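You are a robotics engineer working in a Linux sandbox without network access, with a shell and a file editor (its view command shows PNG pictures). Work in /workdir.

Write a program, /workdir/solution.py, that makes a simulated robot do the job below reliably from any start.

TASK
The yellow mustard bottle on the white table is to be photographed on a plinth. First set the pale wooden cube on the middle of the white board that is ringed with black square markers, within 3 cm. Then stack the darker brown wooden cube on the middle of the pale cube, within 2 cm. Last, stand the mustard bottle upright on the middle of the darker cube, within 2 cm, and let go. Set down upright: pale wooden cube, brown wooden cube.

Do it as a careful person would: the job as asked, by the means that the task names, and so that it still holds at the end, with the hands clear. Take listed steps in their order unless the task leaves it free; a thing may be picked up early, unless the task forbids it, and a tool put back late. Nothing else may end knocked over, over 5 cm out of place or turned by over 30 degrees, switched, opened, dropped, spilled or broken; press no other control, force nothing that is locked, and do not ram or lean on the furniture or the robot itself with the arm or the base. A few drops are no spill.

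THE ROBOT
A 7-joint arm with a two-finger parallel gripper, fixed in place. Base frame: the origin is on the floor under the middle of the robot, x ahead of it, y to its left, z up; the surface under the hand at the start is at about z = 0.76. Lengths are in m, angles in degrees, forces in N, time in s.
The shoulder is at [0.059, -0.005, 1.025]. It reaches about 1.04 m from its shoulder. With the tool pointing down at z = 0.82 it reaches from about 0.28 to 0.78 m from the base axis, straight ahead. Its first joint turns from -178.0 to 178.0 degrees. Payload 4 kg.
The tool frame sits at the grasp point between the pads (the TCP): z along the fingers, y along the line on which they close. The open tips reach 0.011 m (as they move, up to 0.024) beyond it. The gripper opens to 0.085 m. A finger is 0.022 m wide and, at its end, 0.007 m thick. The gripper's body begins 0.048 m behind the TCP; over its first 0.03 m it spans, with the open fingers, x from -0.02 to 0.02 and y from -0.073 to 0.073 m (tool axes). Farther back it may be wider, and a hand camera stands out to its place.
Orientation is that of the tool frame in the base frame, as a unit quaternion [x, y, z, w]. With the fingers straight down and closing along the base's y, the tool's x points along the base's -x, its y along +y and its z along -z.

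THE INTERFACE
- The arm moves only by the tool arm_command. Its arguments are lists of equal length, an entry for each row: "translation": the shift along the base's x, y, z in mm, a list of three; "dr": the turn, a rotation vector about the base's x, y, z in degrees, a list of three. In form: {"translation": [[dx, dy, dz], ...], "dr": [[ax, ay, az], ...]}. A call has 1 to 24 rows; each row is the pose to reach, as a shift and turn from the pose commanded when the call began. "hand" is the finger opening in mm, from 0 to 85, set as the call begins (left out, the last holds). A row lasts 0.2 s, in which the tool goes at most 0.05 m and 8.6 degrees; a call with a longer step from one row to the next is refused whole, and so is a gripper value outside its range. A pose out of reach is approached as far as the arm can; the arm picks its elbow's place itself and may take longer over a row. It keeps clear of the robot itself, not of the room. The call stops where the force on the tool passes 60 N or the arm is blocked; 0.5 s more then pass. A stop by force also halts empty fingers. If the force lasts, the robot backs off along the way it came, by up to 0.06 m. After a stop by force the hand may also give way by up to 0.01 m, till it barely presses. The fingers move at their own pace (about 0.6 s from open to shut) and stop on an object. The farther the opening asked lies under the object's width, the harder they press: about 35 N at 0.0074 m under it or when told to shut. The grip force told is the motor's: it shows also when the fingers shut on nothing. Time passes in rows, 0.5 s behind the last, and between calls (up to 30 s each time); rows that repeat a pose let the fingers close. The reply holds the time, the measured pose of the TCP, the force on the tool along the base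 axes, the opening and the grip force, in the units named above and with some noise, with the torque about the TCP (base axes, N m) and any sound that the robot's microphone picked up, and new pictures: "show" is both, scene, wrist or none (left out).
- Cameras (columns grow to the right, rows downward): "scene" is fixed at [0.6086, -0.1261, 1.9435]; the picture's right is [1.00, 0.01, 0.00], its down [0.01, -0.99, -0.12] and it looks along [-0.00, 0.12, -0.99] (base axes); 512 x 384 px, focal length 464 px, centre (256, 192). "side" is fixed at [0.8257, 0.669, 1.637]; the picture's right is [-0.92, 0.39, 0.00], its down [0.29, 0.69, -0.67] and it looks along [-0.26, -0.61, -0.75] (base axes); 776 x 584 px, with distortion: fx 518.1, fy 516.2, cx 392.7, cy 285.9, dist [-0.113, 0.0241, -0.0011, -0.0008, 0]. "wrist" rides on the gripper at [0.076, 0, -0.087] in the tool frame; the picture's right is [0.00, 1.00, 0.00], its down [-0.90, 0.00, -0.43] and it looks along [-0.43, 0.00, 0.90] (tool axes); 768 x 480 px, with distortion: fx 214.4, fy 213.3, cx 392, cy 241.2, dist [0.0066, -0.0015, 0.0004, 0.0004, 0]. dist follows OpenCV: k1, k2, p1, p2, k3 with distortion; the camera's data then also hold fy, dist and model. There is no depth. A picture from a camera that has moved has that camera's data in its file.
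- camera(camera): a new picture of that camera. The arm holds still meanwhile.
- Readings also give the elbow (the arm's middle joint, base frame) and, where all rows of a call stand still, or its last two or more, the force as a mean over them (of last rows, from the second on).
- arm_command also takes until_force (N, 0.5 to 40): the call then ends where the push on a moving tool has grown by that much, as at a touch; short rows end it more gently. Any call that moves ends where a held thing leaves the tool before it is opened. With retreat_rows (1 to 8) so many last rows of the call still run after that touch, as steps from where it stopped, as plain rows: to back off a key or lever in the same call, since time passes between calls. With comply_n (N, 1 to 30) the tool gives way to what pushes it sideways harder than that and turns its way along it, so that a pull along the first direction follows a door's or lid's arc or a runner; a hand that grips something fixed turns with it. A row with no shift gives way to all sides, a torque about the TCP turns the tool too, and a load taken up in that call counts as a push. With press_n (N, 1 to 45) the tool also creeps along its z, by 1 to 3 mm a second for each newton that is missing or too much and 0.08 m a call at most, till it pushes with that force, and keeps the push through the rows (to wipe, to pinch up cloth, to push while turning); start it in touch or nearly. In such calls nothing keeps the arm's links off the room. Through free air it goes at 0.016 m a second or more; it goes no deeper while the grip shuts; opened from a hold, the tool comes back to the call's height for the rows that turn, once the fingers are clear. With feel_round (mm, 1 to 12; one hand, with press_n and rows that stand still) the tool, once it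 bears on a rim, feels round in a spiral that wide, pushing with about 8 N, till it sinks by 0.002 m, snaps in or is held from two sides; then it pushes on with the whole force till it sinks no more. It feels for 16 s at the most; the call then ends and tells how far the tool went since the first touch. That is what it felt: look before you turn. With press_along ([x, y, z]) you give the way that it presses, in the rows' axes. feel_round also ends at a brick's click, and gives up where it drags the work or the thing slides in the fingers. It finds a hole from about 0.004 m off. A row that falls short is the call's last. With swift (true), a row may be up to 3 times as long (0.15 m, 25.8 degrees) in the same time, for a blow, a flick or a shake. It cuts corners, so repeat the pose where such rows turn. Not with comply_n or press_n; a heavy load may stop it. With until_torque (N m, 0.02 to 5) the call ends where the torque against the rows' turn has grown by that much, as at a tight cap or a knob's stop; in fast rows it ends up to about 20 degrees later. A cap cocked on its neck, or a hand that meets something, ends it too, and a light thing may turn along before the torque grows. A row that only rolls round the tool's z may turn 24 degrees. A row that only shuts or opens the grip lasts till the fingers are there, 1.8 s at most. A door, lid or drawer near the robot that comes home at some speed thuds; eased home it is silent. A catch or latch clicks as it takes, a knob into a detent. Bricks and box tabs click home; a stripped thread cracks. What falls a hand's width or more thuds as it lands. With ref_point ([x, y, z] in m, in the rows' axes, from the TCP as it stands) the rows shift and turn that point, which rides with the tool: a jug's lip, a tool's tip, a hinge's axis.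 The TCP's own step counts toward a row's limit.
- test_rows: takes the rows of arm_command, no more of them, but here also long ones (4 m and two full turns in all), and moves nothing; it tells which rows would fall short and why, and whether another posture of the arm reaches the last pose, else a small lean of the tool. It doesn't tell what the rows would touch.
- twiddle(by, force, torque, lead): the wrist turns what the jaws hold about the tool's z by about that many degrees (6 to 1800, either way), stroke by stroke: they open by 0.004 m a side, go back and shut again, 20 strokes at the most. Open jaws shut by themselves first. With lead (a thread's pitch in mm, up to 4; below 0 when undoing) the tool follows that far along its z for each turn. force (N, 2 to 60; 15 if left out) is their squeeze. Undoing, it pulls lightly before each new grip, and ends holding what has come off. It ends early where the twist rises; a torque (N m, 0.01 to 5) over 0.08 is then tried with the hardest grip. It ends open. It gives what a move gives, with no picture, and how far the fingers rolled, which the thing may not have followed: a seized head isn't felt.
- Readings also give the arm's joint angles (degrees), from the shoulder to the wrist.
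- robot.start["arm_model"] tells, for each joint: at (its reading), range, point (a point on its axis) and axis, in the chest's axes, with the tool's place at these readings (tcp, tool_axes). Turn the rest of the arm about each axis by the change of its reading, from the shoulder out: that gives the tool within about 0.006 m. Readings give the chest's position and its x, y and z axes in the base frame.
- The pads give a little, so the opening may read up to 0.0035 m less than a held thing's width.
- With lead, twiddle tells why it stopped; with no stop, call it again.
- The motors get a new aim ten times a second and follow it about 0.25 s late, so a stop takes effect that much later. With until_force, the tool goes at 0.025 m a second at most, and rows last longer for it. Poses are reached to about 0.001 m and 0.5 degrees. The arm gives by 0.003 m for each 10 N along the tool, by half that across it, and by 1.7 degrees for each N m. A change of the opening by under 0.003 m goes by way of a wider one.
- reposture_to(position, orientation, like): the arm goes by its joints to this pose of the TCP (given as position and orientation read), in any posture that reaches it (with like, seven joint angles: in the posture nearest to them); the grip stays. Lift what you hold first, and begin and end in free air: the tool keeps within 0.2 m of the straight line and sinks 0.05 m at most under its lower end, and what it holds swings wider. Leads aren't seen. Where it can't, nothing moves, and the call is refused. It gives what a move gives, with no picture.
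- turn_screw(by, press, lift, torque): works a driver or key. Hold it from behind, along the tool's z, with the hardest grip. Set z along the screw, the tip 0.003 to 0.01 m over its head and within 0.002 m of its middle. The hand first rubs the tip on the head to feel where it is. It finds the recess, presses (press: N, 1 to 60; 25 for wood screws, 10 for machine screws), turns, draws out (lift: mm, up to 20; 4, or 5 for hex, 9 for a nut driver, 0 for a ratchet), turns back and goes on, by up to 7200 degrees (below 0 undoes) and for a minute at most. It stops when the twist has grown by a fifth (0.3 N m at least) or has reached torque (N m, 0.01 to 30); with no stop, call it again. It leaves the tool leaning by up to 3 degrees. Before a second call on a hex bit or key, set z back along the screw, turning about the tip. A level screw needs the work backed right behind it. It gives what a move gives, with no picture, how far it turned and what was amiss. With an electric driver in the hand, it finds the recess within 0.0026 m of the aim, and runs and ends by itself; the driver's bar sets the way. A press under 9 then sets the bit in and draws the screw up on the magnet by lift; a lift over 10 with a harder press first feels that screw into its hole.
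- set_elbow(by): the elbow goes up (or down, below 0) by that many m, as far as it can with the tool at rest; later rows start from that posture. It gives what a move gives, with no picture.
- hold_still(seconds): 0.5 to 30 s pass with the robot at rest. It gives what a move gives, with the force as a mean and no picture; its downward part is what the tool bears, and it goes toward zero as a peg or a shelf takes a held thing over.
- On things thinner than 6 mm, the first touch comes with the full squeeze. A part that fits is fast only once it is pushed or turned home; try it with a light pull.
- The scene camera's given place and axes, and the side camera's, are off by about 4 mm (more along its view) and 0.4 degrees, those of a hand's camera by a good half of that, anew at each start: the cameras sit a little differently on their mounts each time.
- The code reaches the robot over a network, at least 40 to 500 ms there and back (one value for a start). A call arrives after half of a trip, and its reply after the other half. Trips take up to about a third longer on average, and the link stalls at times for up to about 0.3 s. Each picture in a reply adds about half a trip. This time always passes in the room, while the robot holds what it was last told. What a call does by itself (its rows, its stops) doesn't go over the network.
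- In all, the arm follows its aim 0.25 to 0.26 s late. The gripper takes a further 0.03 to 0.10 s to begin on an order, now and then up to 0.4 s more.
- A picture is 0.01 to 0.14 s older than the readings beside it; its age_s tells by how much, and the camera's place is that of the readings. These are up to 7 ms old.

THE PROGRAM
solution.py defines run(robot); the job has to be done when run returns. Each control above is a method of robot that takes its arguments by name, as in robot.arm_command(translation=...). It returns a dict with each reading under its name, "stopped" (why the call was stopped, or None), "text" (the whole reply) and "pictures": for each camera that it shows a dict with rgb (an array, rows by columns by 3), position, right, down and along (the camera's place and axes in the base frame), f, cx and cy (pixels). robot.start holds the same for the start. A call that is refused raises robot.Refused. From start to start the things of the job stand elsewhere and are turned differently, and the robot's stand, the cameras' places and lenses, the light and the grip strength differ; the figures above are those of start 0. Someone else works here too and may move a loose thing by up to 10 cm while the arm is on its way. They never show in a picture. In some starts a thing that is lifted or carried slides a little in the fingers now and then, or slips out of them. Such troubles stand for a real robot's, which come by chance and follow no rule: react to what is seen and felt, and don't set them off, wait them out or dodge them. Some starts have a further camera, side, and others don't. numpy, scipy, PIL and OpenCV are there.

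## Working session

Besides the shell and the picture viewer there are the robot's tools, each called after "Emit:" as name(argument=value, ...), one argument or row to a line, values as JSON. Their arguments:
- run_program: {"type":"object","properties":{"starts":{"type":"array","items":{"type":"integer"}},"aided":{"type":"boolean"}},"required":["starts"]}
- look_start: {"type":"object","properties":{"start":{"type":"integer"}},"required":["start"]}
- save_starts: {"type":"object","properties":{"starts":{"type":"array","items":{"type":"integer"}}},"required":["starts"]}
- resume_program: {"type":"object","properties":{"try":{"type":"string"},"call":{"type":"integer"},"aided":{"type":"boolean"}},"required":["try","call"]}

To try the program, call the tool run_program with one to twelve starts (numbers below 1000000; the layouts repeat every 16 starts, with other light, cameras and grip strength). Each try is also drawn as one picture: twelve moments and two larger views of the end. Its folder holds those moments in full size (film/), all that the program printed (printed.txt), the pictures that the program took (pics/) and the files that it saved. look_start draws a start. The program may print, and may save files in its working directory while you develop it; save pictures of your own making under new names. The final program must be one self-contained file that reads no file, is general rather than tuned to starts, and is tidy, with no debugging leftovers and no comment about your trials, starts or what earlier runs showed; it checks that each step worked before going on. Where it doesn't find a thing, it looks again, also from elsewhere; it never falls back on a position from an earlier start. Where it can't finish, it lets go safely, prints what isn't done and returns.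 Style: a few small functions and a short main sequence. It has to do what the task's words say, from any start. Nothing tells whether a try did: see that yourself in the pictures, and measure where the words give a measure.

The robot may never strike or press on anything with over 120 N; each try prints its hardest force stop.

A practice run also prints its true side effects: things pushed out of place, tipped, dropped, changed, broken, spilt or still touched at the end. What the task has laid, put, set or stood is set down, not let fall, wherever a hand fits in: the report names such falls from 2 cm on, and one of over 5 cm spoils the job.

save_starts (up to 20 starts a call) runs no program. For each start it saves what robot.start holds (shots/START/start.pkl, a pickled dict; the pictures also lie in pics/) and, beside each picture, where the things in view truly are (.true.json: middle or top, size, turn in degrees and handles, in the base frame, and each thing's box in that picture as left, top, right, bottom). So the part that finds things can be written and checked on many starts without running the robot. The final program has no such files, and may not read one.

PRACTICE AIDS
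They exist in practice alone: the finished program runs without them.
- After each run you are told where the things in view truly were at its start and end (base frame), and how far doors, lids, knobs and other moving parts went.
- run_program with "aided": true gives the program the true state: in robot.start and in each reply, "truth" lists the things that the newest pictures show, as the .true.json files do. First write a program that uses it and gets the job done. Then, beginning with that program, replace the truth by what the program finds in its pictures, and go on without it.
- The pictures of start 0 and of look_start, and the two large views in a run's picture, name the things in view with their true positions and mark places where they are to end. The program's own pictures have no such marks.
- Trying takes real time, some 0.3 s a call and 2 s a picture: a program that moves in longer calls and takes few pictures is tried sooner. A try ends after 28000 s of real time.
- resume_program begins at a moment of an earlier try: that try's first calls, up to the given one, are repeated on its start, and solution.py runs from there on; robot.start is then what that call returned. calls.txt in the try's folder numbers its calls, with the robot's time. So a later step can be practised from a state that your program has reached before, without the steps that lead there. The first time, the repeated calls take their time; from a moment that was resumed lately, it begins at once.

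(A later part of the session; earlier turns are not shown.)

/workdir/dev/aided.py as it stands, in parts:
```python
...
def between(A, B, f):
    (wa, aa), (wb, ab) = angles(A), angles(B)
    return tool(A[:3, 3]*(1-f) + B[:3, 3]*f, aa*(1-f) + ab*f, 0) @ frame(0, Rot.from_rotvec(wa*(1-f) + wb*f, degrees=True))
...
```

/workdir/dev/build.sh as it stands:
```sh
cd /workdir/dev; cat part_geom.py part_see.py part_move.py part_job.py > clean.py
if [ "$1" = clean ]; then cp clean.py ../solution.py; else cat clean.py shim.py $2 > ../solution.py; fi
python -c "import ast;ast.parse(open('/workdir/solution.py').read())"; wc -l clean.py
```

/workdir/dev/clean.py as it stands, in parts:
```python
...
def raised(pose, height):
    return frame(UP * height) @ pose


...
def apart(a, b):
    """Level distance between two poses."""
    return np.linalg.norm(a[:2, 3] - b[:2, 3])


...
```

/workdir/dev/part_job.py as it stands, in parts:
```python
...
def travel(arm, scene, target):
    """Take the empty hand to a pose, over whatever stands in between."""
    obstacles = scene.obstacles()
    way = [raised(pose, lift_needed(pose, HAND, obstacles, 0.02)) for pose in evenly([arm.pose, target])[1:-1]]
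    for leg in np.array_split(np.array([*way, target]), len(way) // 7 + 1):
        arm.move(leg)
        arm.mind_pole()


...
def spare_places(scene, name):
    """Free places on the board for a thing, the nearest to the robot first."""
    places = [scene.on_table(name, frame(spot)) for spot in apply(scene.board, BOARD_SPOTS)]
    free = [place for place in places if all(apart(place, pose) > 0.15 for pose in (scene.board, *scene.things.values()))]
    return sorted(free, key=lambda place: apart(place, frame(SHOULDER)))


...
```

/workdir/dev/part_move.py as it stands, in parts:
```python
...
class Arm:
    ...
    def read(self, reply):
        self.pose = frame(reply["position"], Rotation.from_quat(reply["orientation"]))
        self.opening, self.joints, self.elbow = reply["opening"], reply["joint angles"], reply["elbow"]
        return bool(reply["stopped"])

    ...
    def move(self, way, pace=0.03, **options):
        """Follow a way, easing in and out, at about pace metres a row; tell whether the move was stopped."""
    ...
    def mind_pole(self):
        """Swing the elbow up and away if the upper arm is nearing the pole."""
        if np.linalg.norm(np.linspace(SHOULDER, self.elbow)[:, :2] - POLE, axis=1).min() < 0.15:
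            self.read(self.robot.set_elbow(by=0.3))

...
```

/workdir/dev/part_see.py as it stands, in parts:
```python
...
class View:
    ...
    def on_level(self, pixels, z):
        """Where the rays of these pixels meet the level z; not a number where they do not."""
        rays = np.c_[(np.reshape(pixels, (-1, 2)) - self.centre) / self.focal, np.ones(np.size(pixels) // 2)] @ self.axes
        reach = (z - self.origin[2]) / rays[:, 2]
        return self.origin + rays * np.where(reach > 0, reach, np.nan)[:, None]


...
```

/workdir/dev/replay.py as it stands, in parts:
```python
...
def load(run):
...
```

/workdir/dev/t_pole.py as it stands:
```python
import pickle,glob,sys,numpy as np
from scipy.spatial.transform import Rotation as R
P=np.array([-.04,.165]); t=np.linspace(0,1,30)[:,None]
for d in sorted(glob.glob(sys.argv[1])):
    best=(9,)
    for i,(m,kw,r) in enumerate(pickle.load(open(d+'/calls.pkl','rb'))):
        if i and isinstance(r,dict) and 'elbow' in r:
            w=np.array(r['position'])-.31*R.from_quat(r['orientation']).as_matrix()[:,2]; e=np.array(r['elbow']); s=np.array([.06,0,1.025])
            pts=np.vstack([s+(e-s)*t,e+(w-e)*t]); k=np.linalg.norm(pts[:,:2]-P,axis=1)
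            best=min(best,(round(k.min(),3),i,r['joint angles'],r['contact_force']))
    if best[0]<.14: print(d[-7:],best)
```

```bash
cd /workdir; grep -v -E "held|locate|under|board" runs/009_start61/dev.txt | cut -c1-200 | head -90
```

```text
[1 10s]    reposture_to [118.3, -18.3, 76.5, 88.7, 17.9, 95.4, 139.3] -> [53.3, 16.9, 12.6, 79.3, -5.5, 56.5, 4.5] clock: 9.7 | position: [0.4737, 0.4064, 1.1213] | orientation: [
[6 16s] SURVEY {'pale cube': (False, 368), 'dark cube': (False, 392), 'bottle': (False, 543)} [53.3, 13.9, 12.0, 77.3, -3.1, 81.2, 2.9]
[7 16s] PLAN pale cube grasp [  0.317   0.531   0.805 150.091  35.   ] rel 86 rest [0.674 0.589 0.794] 0.6s
[16 32s] PLAN pale cube grasp [  0.318   0.532   0.805 148.334  35.   ] rel 84 rest [0.674 0.589 0.794] 0.6s
[20 45s] PICK pale cube True score 0.88/1 0.0599 [37.6, 58.9, -19.0, 71.0, -21.4, 59.6, 111.9] -0.0053
[20 45s] WAY 36 [6, 6, 6, 6, 6, 6, 6, 6, 6, 6, 6, 6, 6, 6, 6, 6, 6, 6, 6, 6, 6, 6, 6, 6, 6, 6, 6, 6, 6, 6, 6, 6, 6, 6, 6, 6] 0.6s
[24 49s] SET pale cube False [0.32  0.531 0.794] [38.2, 54.2, -18.1, 69.5, -22.3, 64.9, 109.3]
[35 71s] SURVEY {'pale cube': (False, 359), 'dark cube': (False, 383), 'bottle': (False, 543)} [53.2, 14.2, 13.0, 76.7, -3.7, 81.6, 3.2]
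[36 71s] PLAN pale cube grasp [  0.327   0.525   0.805 144.576  35.   ] rel 81 rest [0.674 0.589 0.794] 0.7s
[44 86s] PLAN pale cube grasp [  0.328   0.526   0.805 143.909  35.   ] rel 81 rest [0.674 0.589 0.794] 0.4s
[48 99s] PICK pale cube True score 0.80/1 0.0599 [37.4, 57.3, -15.7, 73.7, -26.1, 57.8, 112.8] -0.0055
[48 99s] WAY 35 [6, 6, 6, 6, 6, 6, 6, 6, 6, 6, 6, 6, 6, 6, 6, 6, 6, 6, 6, 6, 6, 6, 6, 6, 6, 6, 6, 6, 6, 6, 6, 6, 6, 6, 6] 0.5s
[52 104s] SET pale cube False [0.317 0.536 0.794] [37.4, 52.8, -16.2, 72.0, -25.4, 62.8, 109.1]
[63 125s] SURVEY {'pale cube': (False, 363), 'dark cube': (False, 389), 'bottle': (False, 543)} [54.6, 14.0, 15.0, 77.1, -4.2, 81.5, 3.9]
[64 125s] PLAN pale cube grasp [  0.322   0.53    0.805 144.521  35.   ] rel 81 rest [0.675 0.589 0.794] 0.3s
[72 138s] PLAN pale cube grasp [  0.323   0.531   0.805 143.514  35.   ] rel 80 rest [0.675 0.589 0.794] 0.6s
[76 152s] PICK pale cube True score 0.80/1 0.0598 [38.7, 56.8, -14.7, 74.3, -26.9, 56.8, 112.4] -0.0052
[76 152s] WAY 35 [6, 6, 6, 6, 6, 6, 6, 6, 6, 6, 6, 6, 6, 6, 6, 6, 6, 6, 6, 6, 6, 6, 6, 6, 6, 6, 6, 6, 6, 6, 6, 6, 6, 6, 6] 0.4s
[88 177s]    stop: stopped in row 11: the force on the tool changed by as much as was ask [-1.2, -0.2, 0.9] 0.0598
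[89 177s] SET pale cube True [0.675 0.589 0.794] [53.6, 67.0, 28.1, 50.9, -41.6, 34.1, 22.3]
[98 195s]    set_elbow [72.7, 17.1, 41.6, 78.7, -15.2, 70.7, 12.4] -> [58.4, 15.6, 20.8, 77.8, -7.5, 69.8, 6.2] clock: 194.8 | position: [0.4367, 0.3601, 1.121] | orientation: 
[100 197s] SURVEY {'pale cube': (True, 2), 'dark cube': (False, 428), 'bottle': (False, 542)} [58.9, 14.2, 20.4, 77.2, -5.5, 81.6, 4.8]
[101 197s] PLAN dark cube grasp [ 0.499  0.188  0.803 46.975 35.   ] rel 24 rest [0.674 0.587 0.855] 0.4s
[107 206s] PLAN dark cube grasp [ 0.499  0.188  0.803 47.5   35.   ] rel 24 rest [0.674 0.587 0.855] 0.5s
[111 218s] PICK dark cube True score 0.79/1 0.0579 [15.5, 36.6, 7.1, 130.2, -122.1, 28.8, 155.4] -0.0063
[111 218s] WAY 30 [6, 6, 6, 6, 6, 6, 6, 6, 6, 6, 6, 6, 6, 6, 6, 6, 6, 6, 6, 6, 6, 8, 11, 12, 12, 12, 12, 12, 12, 12] 0.3s
[123 242s]    stop: stopped in row 10: the force on the tool changed by as much as was ask [0.1, 0.2, 0.3] 0.0579
[124 242s] SET dark cube True [0.675 0.587 0.855] [56.6, 64.2, 38.7, 49.2, -49.0, 42.8, 23.0]
[130 256s]    set_elbow [79.5, 20.7, 52.9, 81.3, -25.6, 58.9, 19.1] -> [73.2, 19.0, 42.7, 80.7, -20.0, 57.8, 14.9] clock: 255.7 | position: [0.4781, 0.4015, 1.1211] | orientation:
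[133 260s]    set_elbow [73.9, 17.1, 42.9, 78.7, -15.6, 70.9, 12.3] -> [54.8, 15.1, 15.5, 77.8, -5.5, 69.6, 4.2] clock: 260.3 | position: [0.4355, 0.3603, 1.1224] | orientation:
[135 262s] SURVEY {'pale cube': (True, 2), 'dark cube': (True, 4), 'bottle': (False, 296)} [54.8, 13.9, 15.1, 77.3, -3.9, 81.2, 4.0]
[136 262s] PLAN bottle grasp [ 0.41   0.724  0.87  44.574 60.   ] rel -20 rest [0.674 0.585 0.965] 0.1s
[140 272s]    set_elbow [91.8, 32.3, 31.7, 95.4, 16.7, 11.9, -41.4] -> [86.7, 31.1, 23.5, 95.4, 36.4, 13.5, -58.9] clock: 271.8 | position: [0.3772, 0.6067, 1.005] | orientation: 
[142 279s]    set_elbow [104.6, 50.2, 50.1, 91.7, 31.3, -3.0, -73.2] -> [91.6, 43.7, 25.8, 91.3, -73.2, -14.2, 42.7] clock: 279.1 | position: [0.3737, 0.6866, 0.9706] | orientation:
[145 279s] PLAN bottle grasp [ 0.41   0.728  0.87  48.829 60.   ] rel -16 rest [0.674 0.585 0.965] 0.1s
[150 294s] PICK bottle True score 0.53/1 0.0544 [76.8, 55.7, 9.1, 83.6, -47.4, -21.4, 26.8] -0.0021
[150 294s] WAY 21 [6, 6, 6, 6, 6, 6, 6, 6, 6, 6, 6, 9, 12, 15, 17, 18, 18, 18, 18, 18, 18] 0.4s
[152 298s]    set_elbow [81.6, 51.1, 17.5, 82.9, -56.5, -13.6, 32.7] -> [81.6, 51.1, 17.5, 82.8, -56.5, -13.6, 32.7] clock: 298.1 | position: [0.41, 0.7284, 0.925] | orientation: [0
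[155 303s]    stop: stopped in row 8: the force on the tool changed by as much as was aske [0.2, -0.1, -2.8] 0.0484
[156 303s] SET bottle True [0.415 0.735 0.841] [79.9, 52.4, 14.6, 83.1, -53.2, -16.2, 30.6]
[160 316s]    set_elbow [103.3, 38.3, 59.5, 94.2, -63.6, 19.5, 34.6] -> [88.0, 30.4, 31.6, 93.6, 0.5, 10.1, -20.3] clock: 315.6 | position: [0.4051, 0.611, 1.0393] | orientation: 
[162 319s]    set_elbow [74.8, 21.7, 22.1, 91.5, -1.6, 26.3, -9.7] -> [74.9, 21.8, 22.1, 91.5, -1.6, 26.3, -9.7] clock: 318.9 | position: [0.4299, 0.5332, 1.0694] | orientation:
[168 327s] SURVEY {'pale cube': (True, 2), 'dark cube': (True, 5), 'bottle': (np.False_, 296)} [56.8, 14.4, 18.5, 76.7, -5.3, 82.0, 4.7]
[169 327s] PLAN bottle grasp [ 0.412  0.729  0.87  43.957 60.   ] rel -20 rest [0.674 0.586 0.965] 0.1s
[172 334s]    set_elbow [76.0, 20.1, 18.6, 92.4, 4.8, 36.1, -19.5] -> [76.0, 20.0, 18.6, 92.5, 4.8, 36.0, -19.5] clock: 334.5 | position: [0.3832, 0.505, 1.0464] | orientation: 
[174 339s]    set_elbow [90.1, 31.4, 30.4, 94.2, 12.3, 14.8, -36.7] -> [84.4, 30.2, 21.4, 94.1, 30.1, 16.2, -52.1] clock: 338.6 | position: [0.3808, 0.6004, 1.008] | orientation: 
[176 346s]    set_elbow [104.4, 50.6, 49.4, 90.0, 26.6, -1.0, -68.5] -> [104.0, 50.5, 49.0, 90.1, 19.5, -1.2, -61.1] clock: 346.2 | position: [0.3738, 0.693, 0.9707] | orientation: 
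[179 346s] PLAN bottle grasp [ 0.412  0.733  0.87  46.458 60.   ] rel -18 rest [0.674 0.586 0.965] 0.1s
[184 362s] PICK bottle True score 0.52/1 0.0544 [96.7, 64.2, 46.4, 82.2, 15.0, -9.2, -61.5] -0.0021
[184 362s] WAY 21 [6, 6, 6, 6, 6, 6, 6, 6, 6, 6, 6, 9, 12, 15, 17, 18, 18, 18, 18, 18, 18] 0.4s
[186 369s]    set_elbow [94.7, 56.8, 42.3, 81.4, 18.6, -3.7, -58.2] -> [80.2, 51.4, 13.7, 80.9, -68.7, -16.5, 45.6] clock: 369.3 | position: [0.4112, 0.7324, 0.9258] | orientation:
[188 372s]    stop: stopped in row 3: the force on the tool changed by as much as was aske [-0.2, 0.4, -1.7] 0.0373
[189 372s] SET bottle True [0.416 0.739 0.841] [79.7, 51.4, 12.6, 81.4, -65.7, -17.6, 43.2]
[199 391s] SURVEY {'pale cube': (True, 3), 'dark cube': (True, 5), 'bottle': (np.False_, 300)} [0.7, 29.5, -74.6, 74.9, -148.4, -88.7, 153.8]
[200 406s]    reposture_to [0.7, 29.5, -74.6, 74.9, -148.4, -88.7, 153.8] -> [41.9, 14.5, -1.7, 76.3, -0.1, 81.7, 0.4] clock: 406.5 | position: [0.3925, 0.3174, 1.1216] | orientation:
[201 406s] PLAN bottle grasp [ 0.41   0.733  0.87  44.55  60.   ] rel -20 rest [0.674 0.586 0.965] 0.1s
[205 415s]    set_elbow [82.2, 29.7, 17.9, 94.4, 35.1, 16.7, -55.5] -> [82.2, 29.7, 18.0, 94.4, 35.1, 16.7, -55.6] clock: 414.6 | position: [0.3782, 0.6003, 1.0083] | orientation:
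[207 422s]    set_elbow [103.6, 50.3, 48.4, 89.4, 32.7, -0.9, -73.9] -> [103.4, 50.1, 48.0, 89.5, 23.7, -0.9, -64.6] clock: 422.3 | position: [0.3722, 0.6964, 0.9718] | orientation:
[210 422s] PLAN bottle grasp [ 0.41   0.736  0.87  47.248 60.   ] rel -17 rest [0.674 0.586 0.965] 0.1s
[215 438s] PICK bottle True score 0.55/1 0.0544 [96.1, 63.8, 45.9, 82.0, 19.3, -9.4, -64.6] -0.002
[215 438s] WAY 22 [6, 6, 6, 6, 6, 6, 6, 6, 6, 6, 6, 7, 10, 13, 16, 17, 18, 18, 18, 18, 18, 18] 0.4s
[217 445s]    set_elbow [94.2, 56.5, 41.6, 81.1, 22.8, -3.8, -61.5] -> [78.3, 51.2, 10.7, 80.4, -69.4, -17.2, 48.7] clock: 445.4 | position: [0.4108, 0.7348, 0.9261] | orientation:
[220 450s]    set_elbow [72.5, 50.3, 7.3, 82.3, -59.1, -17.7, 42.3] -> [72.5, 50.4, 7.3, 82.4, -59.1, -17.7, 42.3] clock: 449.6 | position: [0.4473, 0.7126, 0.9261] | orientation:
[229 468s]    stop: stopped in row 11: the force on the tool changed by as much as was ask [0.6, -0.1, -2.1] 0.0544
[230 468s] SET bottle True [0.675 0.588 0.965] [40.3, 46.7, -5.5, 75.2, -39.2, -2.6, 42.8]
[239 485s] SURVEY {'pale cube': (True, 3), 'dark cube': (True, 2), 'bottle': (True, 7)} [69.0, 15.3, 35.4, 77.7, -10.1, 82.0, 9.5]
```

```bash
cd /workdir; ls runs/009_start56/film; sed -n 100,115p runs/009_start56/calls.txt | cut -c1-200
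```

```text
00_0s.png
01_19s.png
02_41s.png
03_53s.png
04_72s.png
05_89s.png
06_108s.png
07_130s.png
08_155s.png
09_174s.png
10_207s.png
11_238s.png
100 170.1 s camera
101 173.8 s reposture_to
102 174.1 s test_rows
103 176.0 s arm_command
104 177.8 s arm_command
105 178.8 s set_elbow
106 181.0 s arm_command
107 182.1 s set_elbow
108 183.9 s arm_command
109 186.8 s set_elbow
110 187.0 s camera
111 187.9 s camera
112 189.1 s test_rows
113 190.2 s arm_command
114 194.2 s arm_command
115 198.0 s arm_command
```

View /workdir/runs/009_start56/film.png

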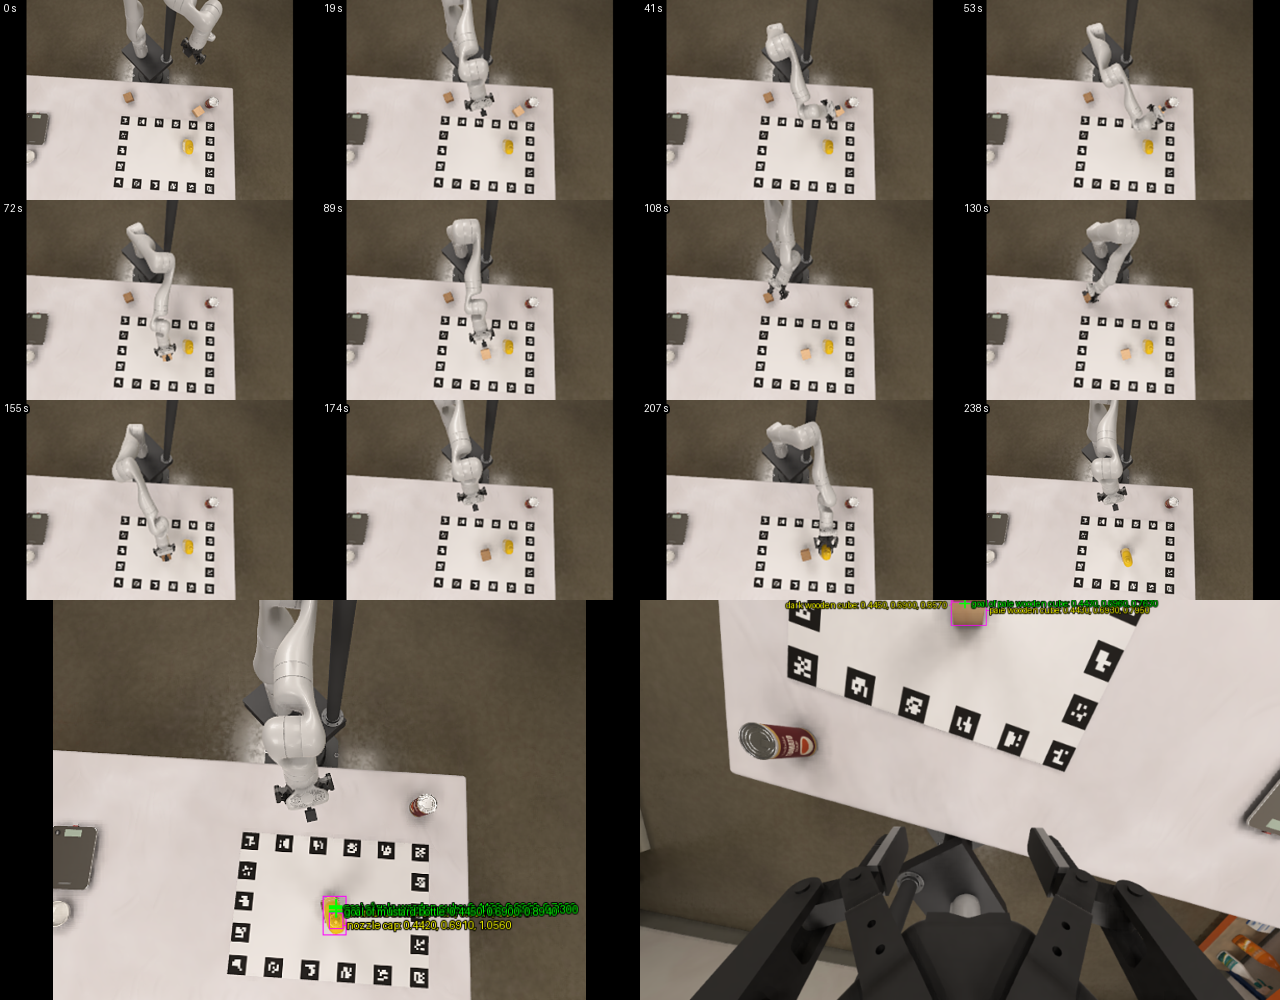

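```bash
cd /workdir; cat > dev/t_elbow.py <<'E'
import pickle,glob,sys,numpy as np
from scipy.spatial.transform import Rotation as R
out=[]
for d in sorted(glob.glob(sys.argv[1])):
    last=None
    for i,(m,kw,r) in enumerate(pickle.load(open(d+'/calls.pkl','rb'))):
        if isinstance(r,dict) and 'position' in r and 'elbow' in r:
            if m=='set_elbow':
                out.append((np.linalg.norm(np.subtract(r['position'],last['position']))*1000,np.degrees((R.from_quat(r['orientation'])*R.from_quat(last['orientation']).inv()).magnitude()),r['clock']-last['clock'],r['joint angles'][0]-last['joint angles'][0],r['stopped'],d[-7:],i,r['text']))
            last=r
a=np.array([o[:4] for o in out]); print(len(a),a.max(0),a.min(0),np.median(a,0),set(o[4] for o in out))
print(out[0][-1]); print(max(out,key=lambda o:o[0]))
E
python dev/t_elbow.py 'runs/009_*'; python dev/t_pole.py 'runs/008_*'
```

```text
87 [1.81107703 0.48596844 5.6        0.4       ] [  0.    0.    0.9 -21.1] [0.5        0.11453952 1.1        0.        ] {None}
clock: 57.0
position: [0.2337, 0.7444, 0.8619]
orientation: [0.747, 0.594, 0.234, -0.188]
contact_force: [0.0, -0.4, -0.6]
ft_torque: [-0.02, 0.01, 0.01]
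opening: 0.06
finger_force: 27.4
joint angles: [81.7, 50.9, 9.9, 73.3, -19.8, 22.3, 15.3]
elbow: [0.1115, 0.3222, 1.2868]
out of reach, approached as far as the arm can: row 1
chest position: [-0.0001, 0.0001, 1.0248]
chest axes: [[1.0, 0.0, 0.0], [0.0, 1.0, 0.0], [0.0, 0.0, 1.0]]
(np.float64(1.8110770276275534), np.float64(0.10826952341230899), 5.599999999999966, -0.4000000000000057, None, 'start61', 176, 'clock: 346.2\nposition: [0.3738, 0.693, 0.9707]\norientation: [0.801, 0.328, 0.465, -0.187]\ncontact_force: [0.2, 0.2, 0.8]\nft_torque: [-0.01, -0.01, -0.03]\nopening: 0.0848\nfinger_force: 0.1\njoint angles: [104.0, 50.5, 49.0, 90.1, 19.5, -1.2, -61.1]\nelbow: [-0.0113, 0.322, 1.2886]\nout of reach, approached as far as the arm can: row 1\nchest position: [0.0001, -0.0001, 1.0248]\nchest axes: [[1.0, 0.0, 0.0], [0.0, 1.0, 0.0], [0.0, 0.0, 1.0]]')
start33 (np.float64(0.114), 73, [86.5, 43.5, 41.7, 100.2, 22.0, -16.2, -49.3], [0.1, 0.0, -0.3])
start35 (np.float64(0.004), 148, [124.8, 38.9, 93.6, 80.9, 122.8, -77.4, -140.6], [-0.2, 0.0, -0.3])
start36 (np.float64(0.123), 68, [83.3, 54.3, 79.3, 120.7, 45.0, -24.5, -93.9], [0.2, -0.1, 0.3])
start39 (np.float64(0.09), 7, [94.8, 20.7, -1.1, 132.7, 48.3, 48.6, -144.2], [-0.4, 0.0, 0.3])
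start40 (np.float64(0.023), 74, [116.2, 50.4, 48.6, 90.3, 51.8, 8.6, -99.0], [-0.1, -0.1, 0.4])
start42 (np.float64(0.112), 134, [87.1, 51.0, 36.8, 79.9, 22.6, -0.4, -55.2], [0.8, 0.0, 0.0])
start43 (np.float64(0.054), 69, [106.2, 41.1, 22.1, 96.1, 89.7, 27.1, -127.9], [-0.9, 0.0, 0.2])
start44 (np.float64(0.13), 118, [81.5, 26.9, 79.5, 77.8, 149.5, -89.5, -152.4], [0.7, 0.4, 0.8])
start45 (np.float64(0.059), 71, [105.1, 51.0, 51.7, 91.9, 40.8, -4.7, -83.3], [-0.5, 0.7, 0.0])
```

```bash
cd /workdir; sh dev/build.sh clean; cp solution.py dev/baseline1.py; grep -n "truth\|open(" solution.py
```

```text
833 clean.py
```

Emit:
run_program(
  starts=[100,101,102,103,104,105,106,107,108,109,110,111],
)

```text
start 100: the program ran to its end; ended at 206 s after 120 calls; force stops 0; side effects: none; picture: runs/010_start100/film.png
truly, at the start (base frame, m): pale wooden cube middle [0.31, -0.027, 0.792], turned 16.0 degrees; marker board top [0.83, -0.111, 0.763], turned -2.0 degrees; dark wooden cube middle [0.339, -0.167, 0.79], turned 128.0 degrees; mustard bottle middle [0.688, 0.213, 0.843], turned 0.0 degrees; soup can middle [0.466, 0.2, 0.811], turned 0.0 degrees; nozzle cap middle [0.688, 0.213, 0.932], turned 0.0 degrees
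truly, at the end (base frame, m): pale wooden cube middle [0.831, -0.112, 0.795], turned -98.0 degrees; marker board top [0.83, -0.111, 0.763], turned -2.0 degrees; dark wooden cube middle [0.833, -0.112, 0.857], turned 82.0 degrees; mustard bottle middle [0.834, -0.112, 0.967], turned -9.0 degrees; nozzle cap middle [0.834, -0.112, 1.056], turned -9.0 degrees; soup can middle [0.466, 0.2, 0.811], turned 0.0 degrees
The bottle stands on the two cubes in the middle of the board.

start 101: the program ran to its end; ended at 200 s after 103 calls; force stops 0; side effects: none; picture: runs/010_start101/film.png
truly, at the start (base frame, m): pale wooden cube middle [0.351, 0.072, 0.792], turned -156.0 degrees; marker board top [0.755, -0.099, 0.763], turned -2.0 degrees; dark wooden cube middle [0.448, -0.016, 0.79], turned -57.0 degrees; mustard bottle middle [0.721, 0.082, 0.843], turned 0.0 degrees; nozzle cap middle [0.721, 0.082, 0.932], turned 0.0 degrees; soup can middle [0.39, 0.212, 0.811], turned 0.0 degrees
truly, at the end (base frame, m): pale wooden cube middle [0.755, -0.101, 0.795], turned 82.0 degrees; marker board top [0.755, -0.099, 0.763], turned -2.0 degrees; dark wooden cube middle [0.756, -0.1, 0.857], turned -8.0 degrees; mustard bottle middle [0.756, -0.103, 0.967], turned -8.0 degrees; nozzle cap middle [0.756, -0.103, 1.056], turned -8.0 degrees; marker board middle [0.755, -0.099, 0.761], turned -2.0 degrees; soup can middle [0.39, 0.212, 0.811], turned 0.0 degrees
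The bottle stands on the two cubes in the middle of the board.

start 102: the program ran to its end; ended at 183 s after 113 calls; force stops 0; side effects: none; picture: runs/010_start102/film.png
truly, at the start (base frame, m): pale wooden cube middle [0.429, 0.048, 0.792], turned 32.0 degrees; marker board top [0.834, -0.111, 0.763], turned -2.0 degrees; dark wooden cube middle [0.497, -0.467, 0.79], turned -141.0 degrees; mustard bottle middle [0.612, 0.277, 0.84], turned 0.0 degrees
truly, at the end (base frame, m): pale wooden cube middle [0.834, -0.114, 0.795], turned 82.0 degrees; marker board top [0.834, -0.111, 0.763], turned -2.0 degrees; dark wooden cube middle [0.834, -0.113, 0.857], turned -98.0 degrees; mustard bottle middle [0.834, -0.114, 0.967], turned -9.0 degrees; nozzle cap middle [0.834, -0.114, 1.056], turned -9.0 degrees; soup can middle [0.47, 0.2, 0.811], turned 0.0 degrees
truly, parts that move: scale power button slides from 0 (shut) to 2 (open) mm: -0 at the start, -0 to -0 on the way, -0 at the end
The bottle stands on the two cubes in the middle of the board.

start 103: the program ran to its end; ended at 192 s after 111 calls; force stops 0; side effects: none; picture: runs/010_start103/film.png
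truly, at the start (base frame, m): pale wooden cube middle [0.25, 0.25, 0.792], turned -100.0 degrees; marker board top [0.61, 0.528, 0.763], turned 43.0 degrees; dark wooden cube middle [0.5, 0.085, 0.79], turned 117.0 degrees; mustard bottle middle [0.515, 0.631, 0.843], turned 45.0 degrees; soup can middle [0.132, 0.491, 0.811], turned 45.0 degrees; nozzle cap middle [0.515, 0.631, 0.932], turned 45.0 degrees
truly, at the end (base frame, m): pale wooden cube middle [0.612, 0.53, 0.795], turned -47.0 degrees; marker board top [0.61, 0.528, 0.763], turned 43.0 degrees; dark wooden cube middle [0.612, 0.53, 0.857], turned 134.0 degrees; mustard bottle middle [0.615, 0.53, 0.967], turned 44.0 degrees; nozzle cap middle [0.615, 0.53, 1.056], turned 44.0 degrees; soup can middle [0.132, 0.491, 0.811], turned 45.0 degrees
The bottle stands on the two cubes in the middle of the board.

start 104: the program ran to its end; ended at 261 s after 169 calls; force stops 0; side effects: none; picture: runs/010_start104/film.png
truly, at the start (base frame, m): pale wooden cube middle [0.073, 0.639, 0.792], turned 171.0 degrees; marker board top [0.443, 0.696, 0.763], turned 43.0 degrees; dark wooden cube middle [0.373, 0.222, 0.79], turned -21.0 degrees; mustard bottle middle [0.301, 0.754, 0.843], turned 45.0 degrees
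truly, at the end (base frame, m): pale wooden cube middle [0.443, 0.697, 0.795], turned 151.0 degrees; marker board top [0.443, 0.696, 0.763], turned 43.0 degrees; dark wooden cube middle [0.443, 0.697, 0.857], turned 61.0 degrees; mustard bottle middle [0.443, 0.697, 0.967], turned 58.0 degrees; nozzle cap middle [0.443, 0.697, 1.056], turned 58.0 degrees
The pale cube slipped out of the fingers.
The bottle stands on the two cubes in the middle of the board.

start 105: the program ran to its end; ended at 239 s after 120 calls; force stops 0; side effects: none; picture: runs/010_start105/film.png
truly, at the start (base frame, m): pale wooden cube middle [0.246, 0.395, 0.792], turned -88.0 degrees; marker board top [0.554, 0.584, 0.763], turned 43.0 degrees; dark wooden cube middle [0.297, 0.222, 0.79], turned -175.0 degrees; mustard bottle middle [0.483, 0.728, 0.843], turned 45.0 degrees; soup can middle [0.076, 0.547, 0.811], turned 45.0 degrees
truly, at the end (base frame, m): pale wooden cube middle [0.556, 0.585, 0.795], turned -130.0 degrees; marker board top [0.554, 0.584, 0.763], turned 43.0 degrees; dark wooden cube middle [0.555, 0.585, 0.857], turned -40.0 degrees; mustard bottle middle [0.557, 0.586, 0.967], turned 49.0 degrees; nozzle cap middle [0.557, 0.586, 1.056], turned 49.0 degrees
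The bottle stands on the two cubes in the middle of the board.

start 106: the program ran to its end; ended at 261 s after 152 calls; force stops 0; side effects: none; picture: runs/010_start106/film.png
truly, at the start (base frame, m): pale wooden cube middle [0.265, 0.269, 0.792], turned -133.0 degrees; marker board top [0.664, 0.474, 0.763], turned 43.0 degrees; dark wooden cube middle [0.582, -0.012, 0.79], turned -44.0 degrees; mustard bottle middle [0.51, 0.75, 0.843], turned 45.0 degrees
truly, at the end (base frame, m): pale wooden cube middle [0.667, 0.474, 0.795], turned 128.0 degrees; marker board top [0.664, 0.474, 0.763], turned 43.0 degrees; dark wooden cube middle [0.669, 0.475, 0.857], turned -52.0 degrees; mustard bottle middle [0.674, 0.477, 0.967], turned 38.0 degrees; nozzle cap middle [0.674, 0.477, 1.056], turned 38.0 degrees; soup can middle [0.186, 0.436, 0.811], turned 45.0 degrees
truly, parts that move: scale power button slides from 0 (shut) to 2 (open) mm: -0 at the start, -0 to -0 on the way, -0 at the end; kitchen scale tare button slides from 0 (shut) to 2 (open) mm: -0 at the start, -0 to -0 on the way, -0 at the end
The bottle stands on the two cubes in the middle of the board.

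start 107: the program ran to its end; ended at 185 s after 117 calls; force stops 0; side effects: none; picture: runs/010_start107/film.png
truly, at the start (base frame, m): pale wooden cube middle [0.043, 0.569, 0.792], turned -160.0 degrees; marker board top [0.41, 0.728, 0.763], turned 43.0 degrees; dark wooden cube middle [0.47, 0.254, 0.79], turned -153.0 degrees; mustard bottle middle [0.269, 0.725, 0.843], turned 45.0 degrees
truly, at the end (base frame, m): pale wooden cube middle [0.413, 0.726, 0.795], turned 169.0 degrees; marker board top [0.41, 0.728, 0.763], turned 43.0 degrees; dark wooden cube middle [0.413, 0.721, 0.857], turned -116.0 degrees; mustard bottle middle [0.411, 0.72, 0.967], turned 62.0 degrees; nozzle cap middle [0.411, 0.72, 1.056], turned 62.0 degrees
The bottle stands on the two cubes in the middle of the board.

start 108: the program ran to its end; ended at 199 s after 106 calls; force stops 0; side effects: none; picture: runs/010_start108/film.png
truly, at the start (base frame, m): pale wooden cube middle [0.464, 0.236, 0.792], turned 66.0 degrees; marker board top [0.707, 0.431, 0.763], turned 43.0 degrees; dark wooden cube middle [0.602, 0.067, 0.79], turned 75.0 degrees; mustard bottle middle [0.367, 0.496, 0.843], turned 45.0 degrees
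truly, at the end (base frame, m): pale wooden cube middle [0.708, 0.431, 0.795], turned 34.0 degrees; marker board top [0.707, 0.431, 0.763], turned 43.0 degrees; dark wooden cube middle [0.708, 0.433, 0.857], turned 124.0 degrees; mustard bottle middle [0.71, 0.434, 0.967], turned 36.0 degrees; nozzle cap middle [0.71, 0.434, 1.056], turned 36.0 degrees; soup can middle [0.228, 0.394, 0.811], turned 45.0 degrees
The bottle stands on the two cubes in the middle of the board.

start 109: the program ran to its end; ended at 246 s after 154 calls; force stops 0; side effects: none; picture: runs/010_start109/film.png
truly, at the start (base frame, m): pale wooden cube middle [0.311, 0.537, 0.792], turned 58.0 degrees; marker board top [0.675, 0.588, 0.763], turned 43.0 degrees; dark wooden cube middle [0.506, 0.194, 0.79], turned -133.0 degrees; mustard bottle middle [0.416, 0.732, 0.843], turned 45.0 degrees; soup can middle [0.197, 0.55, 0.811], turned 45.0 degrees; nozzle cap middle [0.416, 0.732, 0.932], turned 45.0 degrees
truly, at the end (base frame, m): pale wooden cube middle [0.677, 0.592, 0.795], turned -46.0 degrees; marker board top [0.675, 0.588, 0.763], turned 43.0 degrees; dark wooden cube middle [0.68, 0.593, 0.857], turned -136.0 degrees; mustard bottle middle [0.684, 0.593, 0.967], turned 47.0 degrees; nozzle cap middle [0.684, 0.593, 1.056], turned 47.0 degrees; soup can middle [0.197, 0.55, 0.811], turned 45.0 degrees
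The bottle stands on the two cubes in the middle of the board.

start 110: the program ran to its end; ended at 220 s after 133 calls; force stops 0; side effects: none; picture: runs/010_start110/film.png
truly, at the start (base frame, m): pale wooden cube middle [0.278, 0.097, 0.792], turned 115.0 degrees; marker board top [0.847, -0.011, 0.763], turned -2.0 degrees; dark wooden cube middle [0.516, -0.054, 0.79], turned -147.0 degrees; mustard bottle middle [0.694, 0.081, 0.843], turned 0.0 degrees
truly, at the end (base frame, m): pale wooden cube middle [0.848, -0.012, 0.795], turned -1.0 degrees; marker board top [0.847, -0.011, 0.763], turned -2.0 degrees; dark wooden cube middle [0.85, -0.013, 0.857], turned 179.0 degrees; mustard bottle middle [0.85, -0.015, 0.967], turned -2.0 degrees; nozzle cap middle [0.85, -0.015, 1.056], turned -2.0 degrees; soup can middle [0.483, 0.3, 0.811], turned 0.0 degrees
The pale cube was not where I reached for it.
The bottle stands on the two cubes in the middle of the board.

start 111: the program ran to its end; ended at 217 s after 127 calls; force stops 0; side effects: none; picture: runs/010_start111/film.png
truly, at the start (base frame, m): pale wooden cube middle [0.366, 0.261, 0.792], turned -145.0 degrees; marker board top [0.518, 0.62, 0.763], turned 43.0 degrees; dark wooden cube middle [0.505, 0.16, 0.79], turned 180.0 degrees; mustard bottle middle [0.318, 0.561, 0.843], turned 45.0 degrees; nozzle cap middle [0.318, 0.561, 0.932], turned 45.0 degrees; soup can middle [0.04, 0.582, 0.811], turned 45.0 degrees
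truly, at the end (base frame, m): pale wooden cube middle [0.52, 0.618, 0.795], turned 143.0 degrees; marker board top [0.518, 0.62, 0.763], turned 43.0 degrees; dark wooden cube middle [0.519, 0.616, 0.857], turned -127.0 degrees; mustard bottle middle [0.516, 0.615, 0.967], turned 53.0 degrees; nozzle cap middle [0.516, 0.615, 1.056], turned 53.0 degrees
The dark cube slipped out of the fingers.
The bottle stands on the two cubes in the middle of the board.
```

View /workdir/runs/010_start111/film.png

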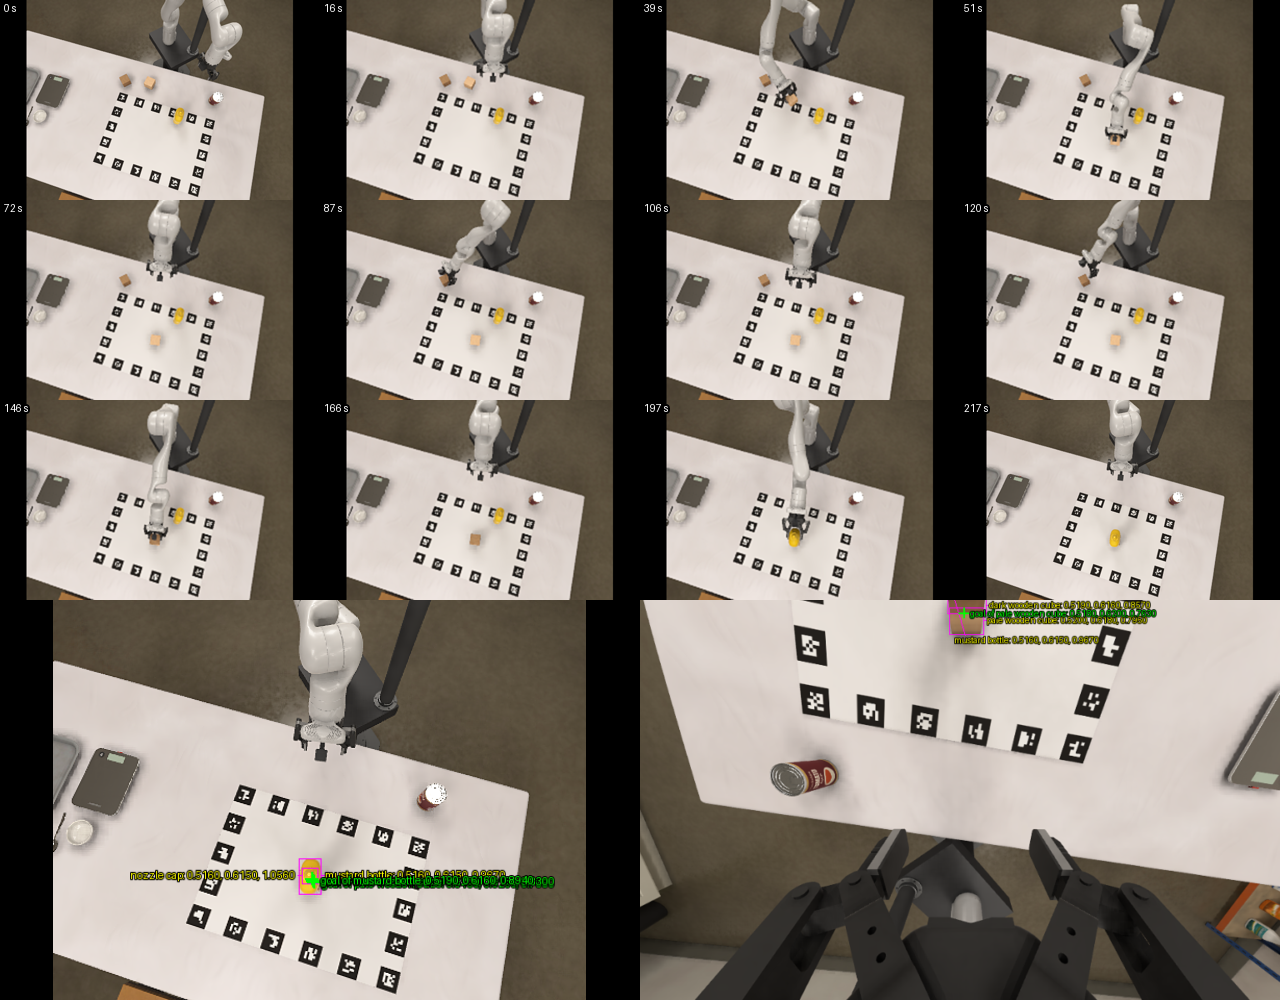

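```bash
cd /workdir; cat > dev/t_moved.py <<'E'
import pickle,glob,sys,numpy as np
for d in sorted(sum((glob.glob(a) for a in sys.argv[1:]),[])):
    try: log=pickle.load(open(d+'/calls.pkl','rb'))
    except FileNotFoundError: continue
    last={}; ev=[]
    for i,(m,kw,r) in enumerate(log):
        if not isinstance(r,dict) or 'position' not in r: continue
        if r['opening']<0.08:
            for n in list(last):
                if np.linalg.norm(np.subtract(last[n][0],r['position']))<0.07: del last[n]
            continue
        for t in r.get('truth',[]):
            c=t.get('centre') 
            if c is None or t['name']=='nozzle cap': continue
            n=t['name']
            if n in last and np.linalg.norm(np.subtract(c,last[n][0]))>0.008:
                ev.append(f"{n[:6]}@{last[n][1]}-{i} {np.linalg.norm(np.subtract(c,last[n][0]))*1000:.0f}mm hand {np.linalg.norm(np.subtract(last[n][0],r['position']))*100:.0f}cm")
            last[n]=(c,i)
    if ev: print(d[5:],ev)
E
python dev/t_moved.py 'runs/00[6-9]_*'; awk 'length>120{print FILENAME": "FNR": "length}' solution.py; python -m pyflakes solution.py 2>&1 | head
```

```text
007_start9 ['pale w@4-7 60mm hand 10cm', 'pale w@7-10 25mm hand 37cm']
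008_start33 ['pale w@7-8 52mm hand 10cm']
008_start37 ['pale w@7-8 82mm hand 10cm']
008_start40 ['pale w@7-8 87mm hand 10cm']
008_start44 ['dark w@38-39 54mm hand 5cm']
009_start59 ['dark w@64-65 62mm hand 10cm', 'dark w@65-69 16mm hand 9cm']
solution.py: 163: 121
solution.py: 668: 122
python3.13: No module named pyflakes
```

```bash
cd /workdir/dev; python - <<'E'
import re
def sub(f,a,b):
    s=open(f).read(); assert s.count(a)==1,(f,a); open(f,'w').write(s.replace(a,b))
sub('part_see.py','''        rays = np.c_[(np.reshape(pixels, (-1, 2)) - self.centre) / self.focal, np.ones(np.size(pixels) // 2)] @ self.axes
''','''        rays = (np.reshape(pixels, (-1, 2)) - self.centre) / self.focal @ self.axes[:2] + self.axes[2]
''')
sub('part_job.py','''    free = [place for place in places if all(apart(place, pose) > 0.15 for pose in (scene.board, *scene.things.values()))]
''','''    taken = [scene.board, *scene.things.values()]
    free = [place for place in places if all(apart(place, pose) > 0.15 for pose in taken)]
''')
sub('part_job.py','''    """Take the empty hand to a pose, over whatever stands in between."""''','''    """Take the empty hand to a pose, over whatever stands in between; rise and wait there if it is stopped."""''')
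sub('part_job.py','''        arm.move(leg)
        arm.mind_pole()
''','''        if arm.move(leg):
            arm.move([raised(arm.pose, 0.08)], pace=0.015)
            return
        arm.mind_pole()
''')
E
sh build.sh; cd ..
```

```text
836 clean.py
```

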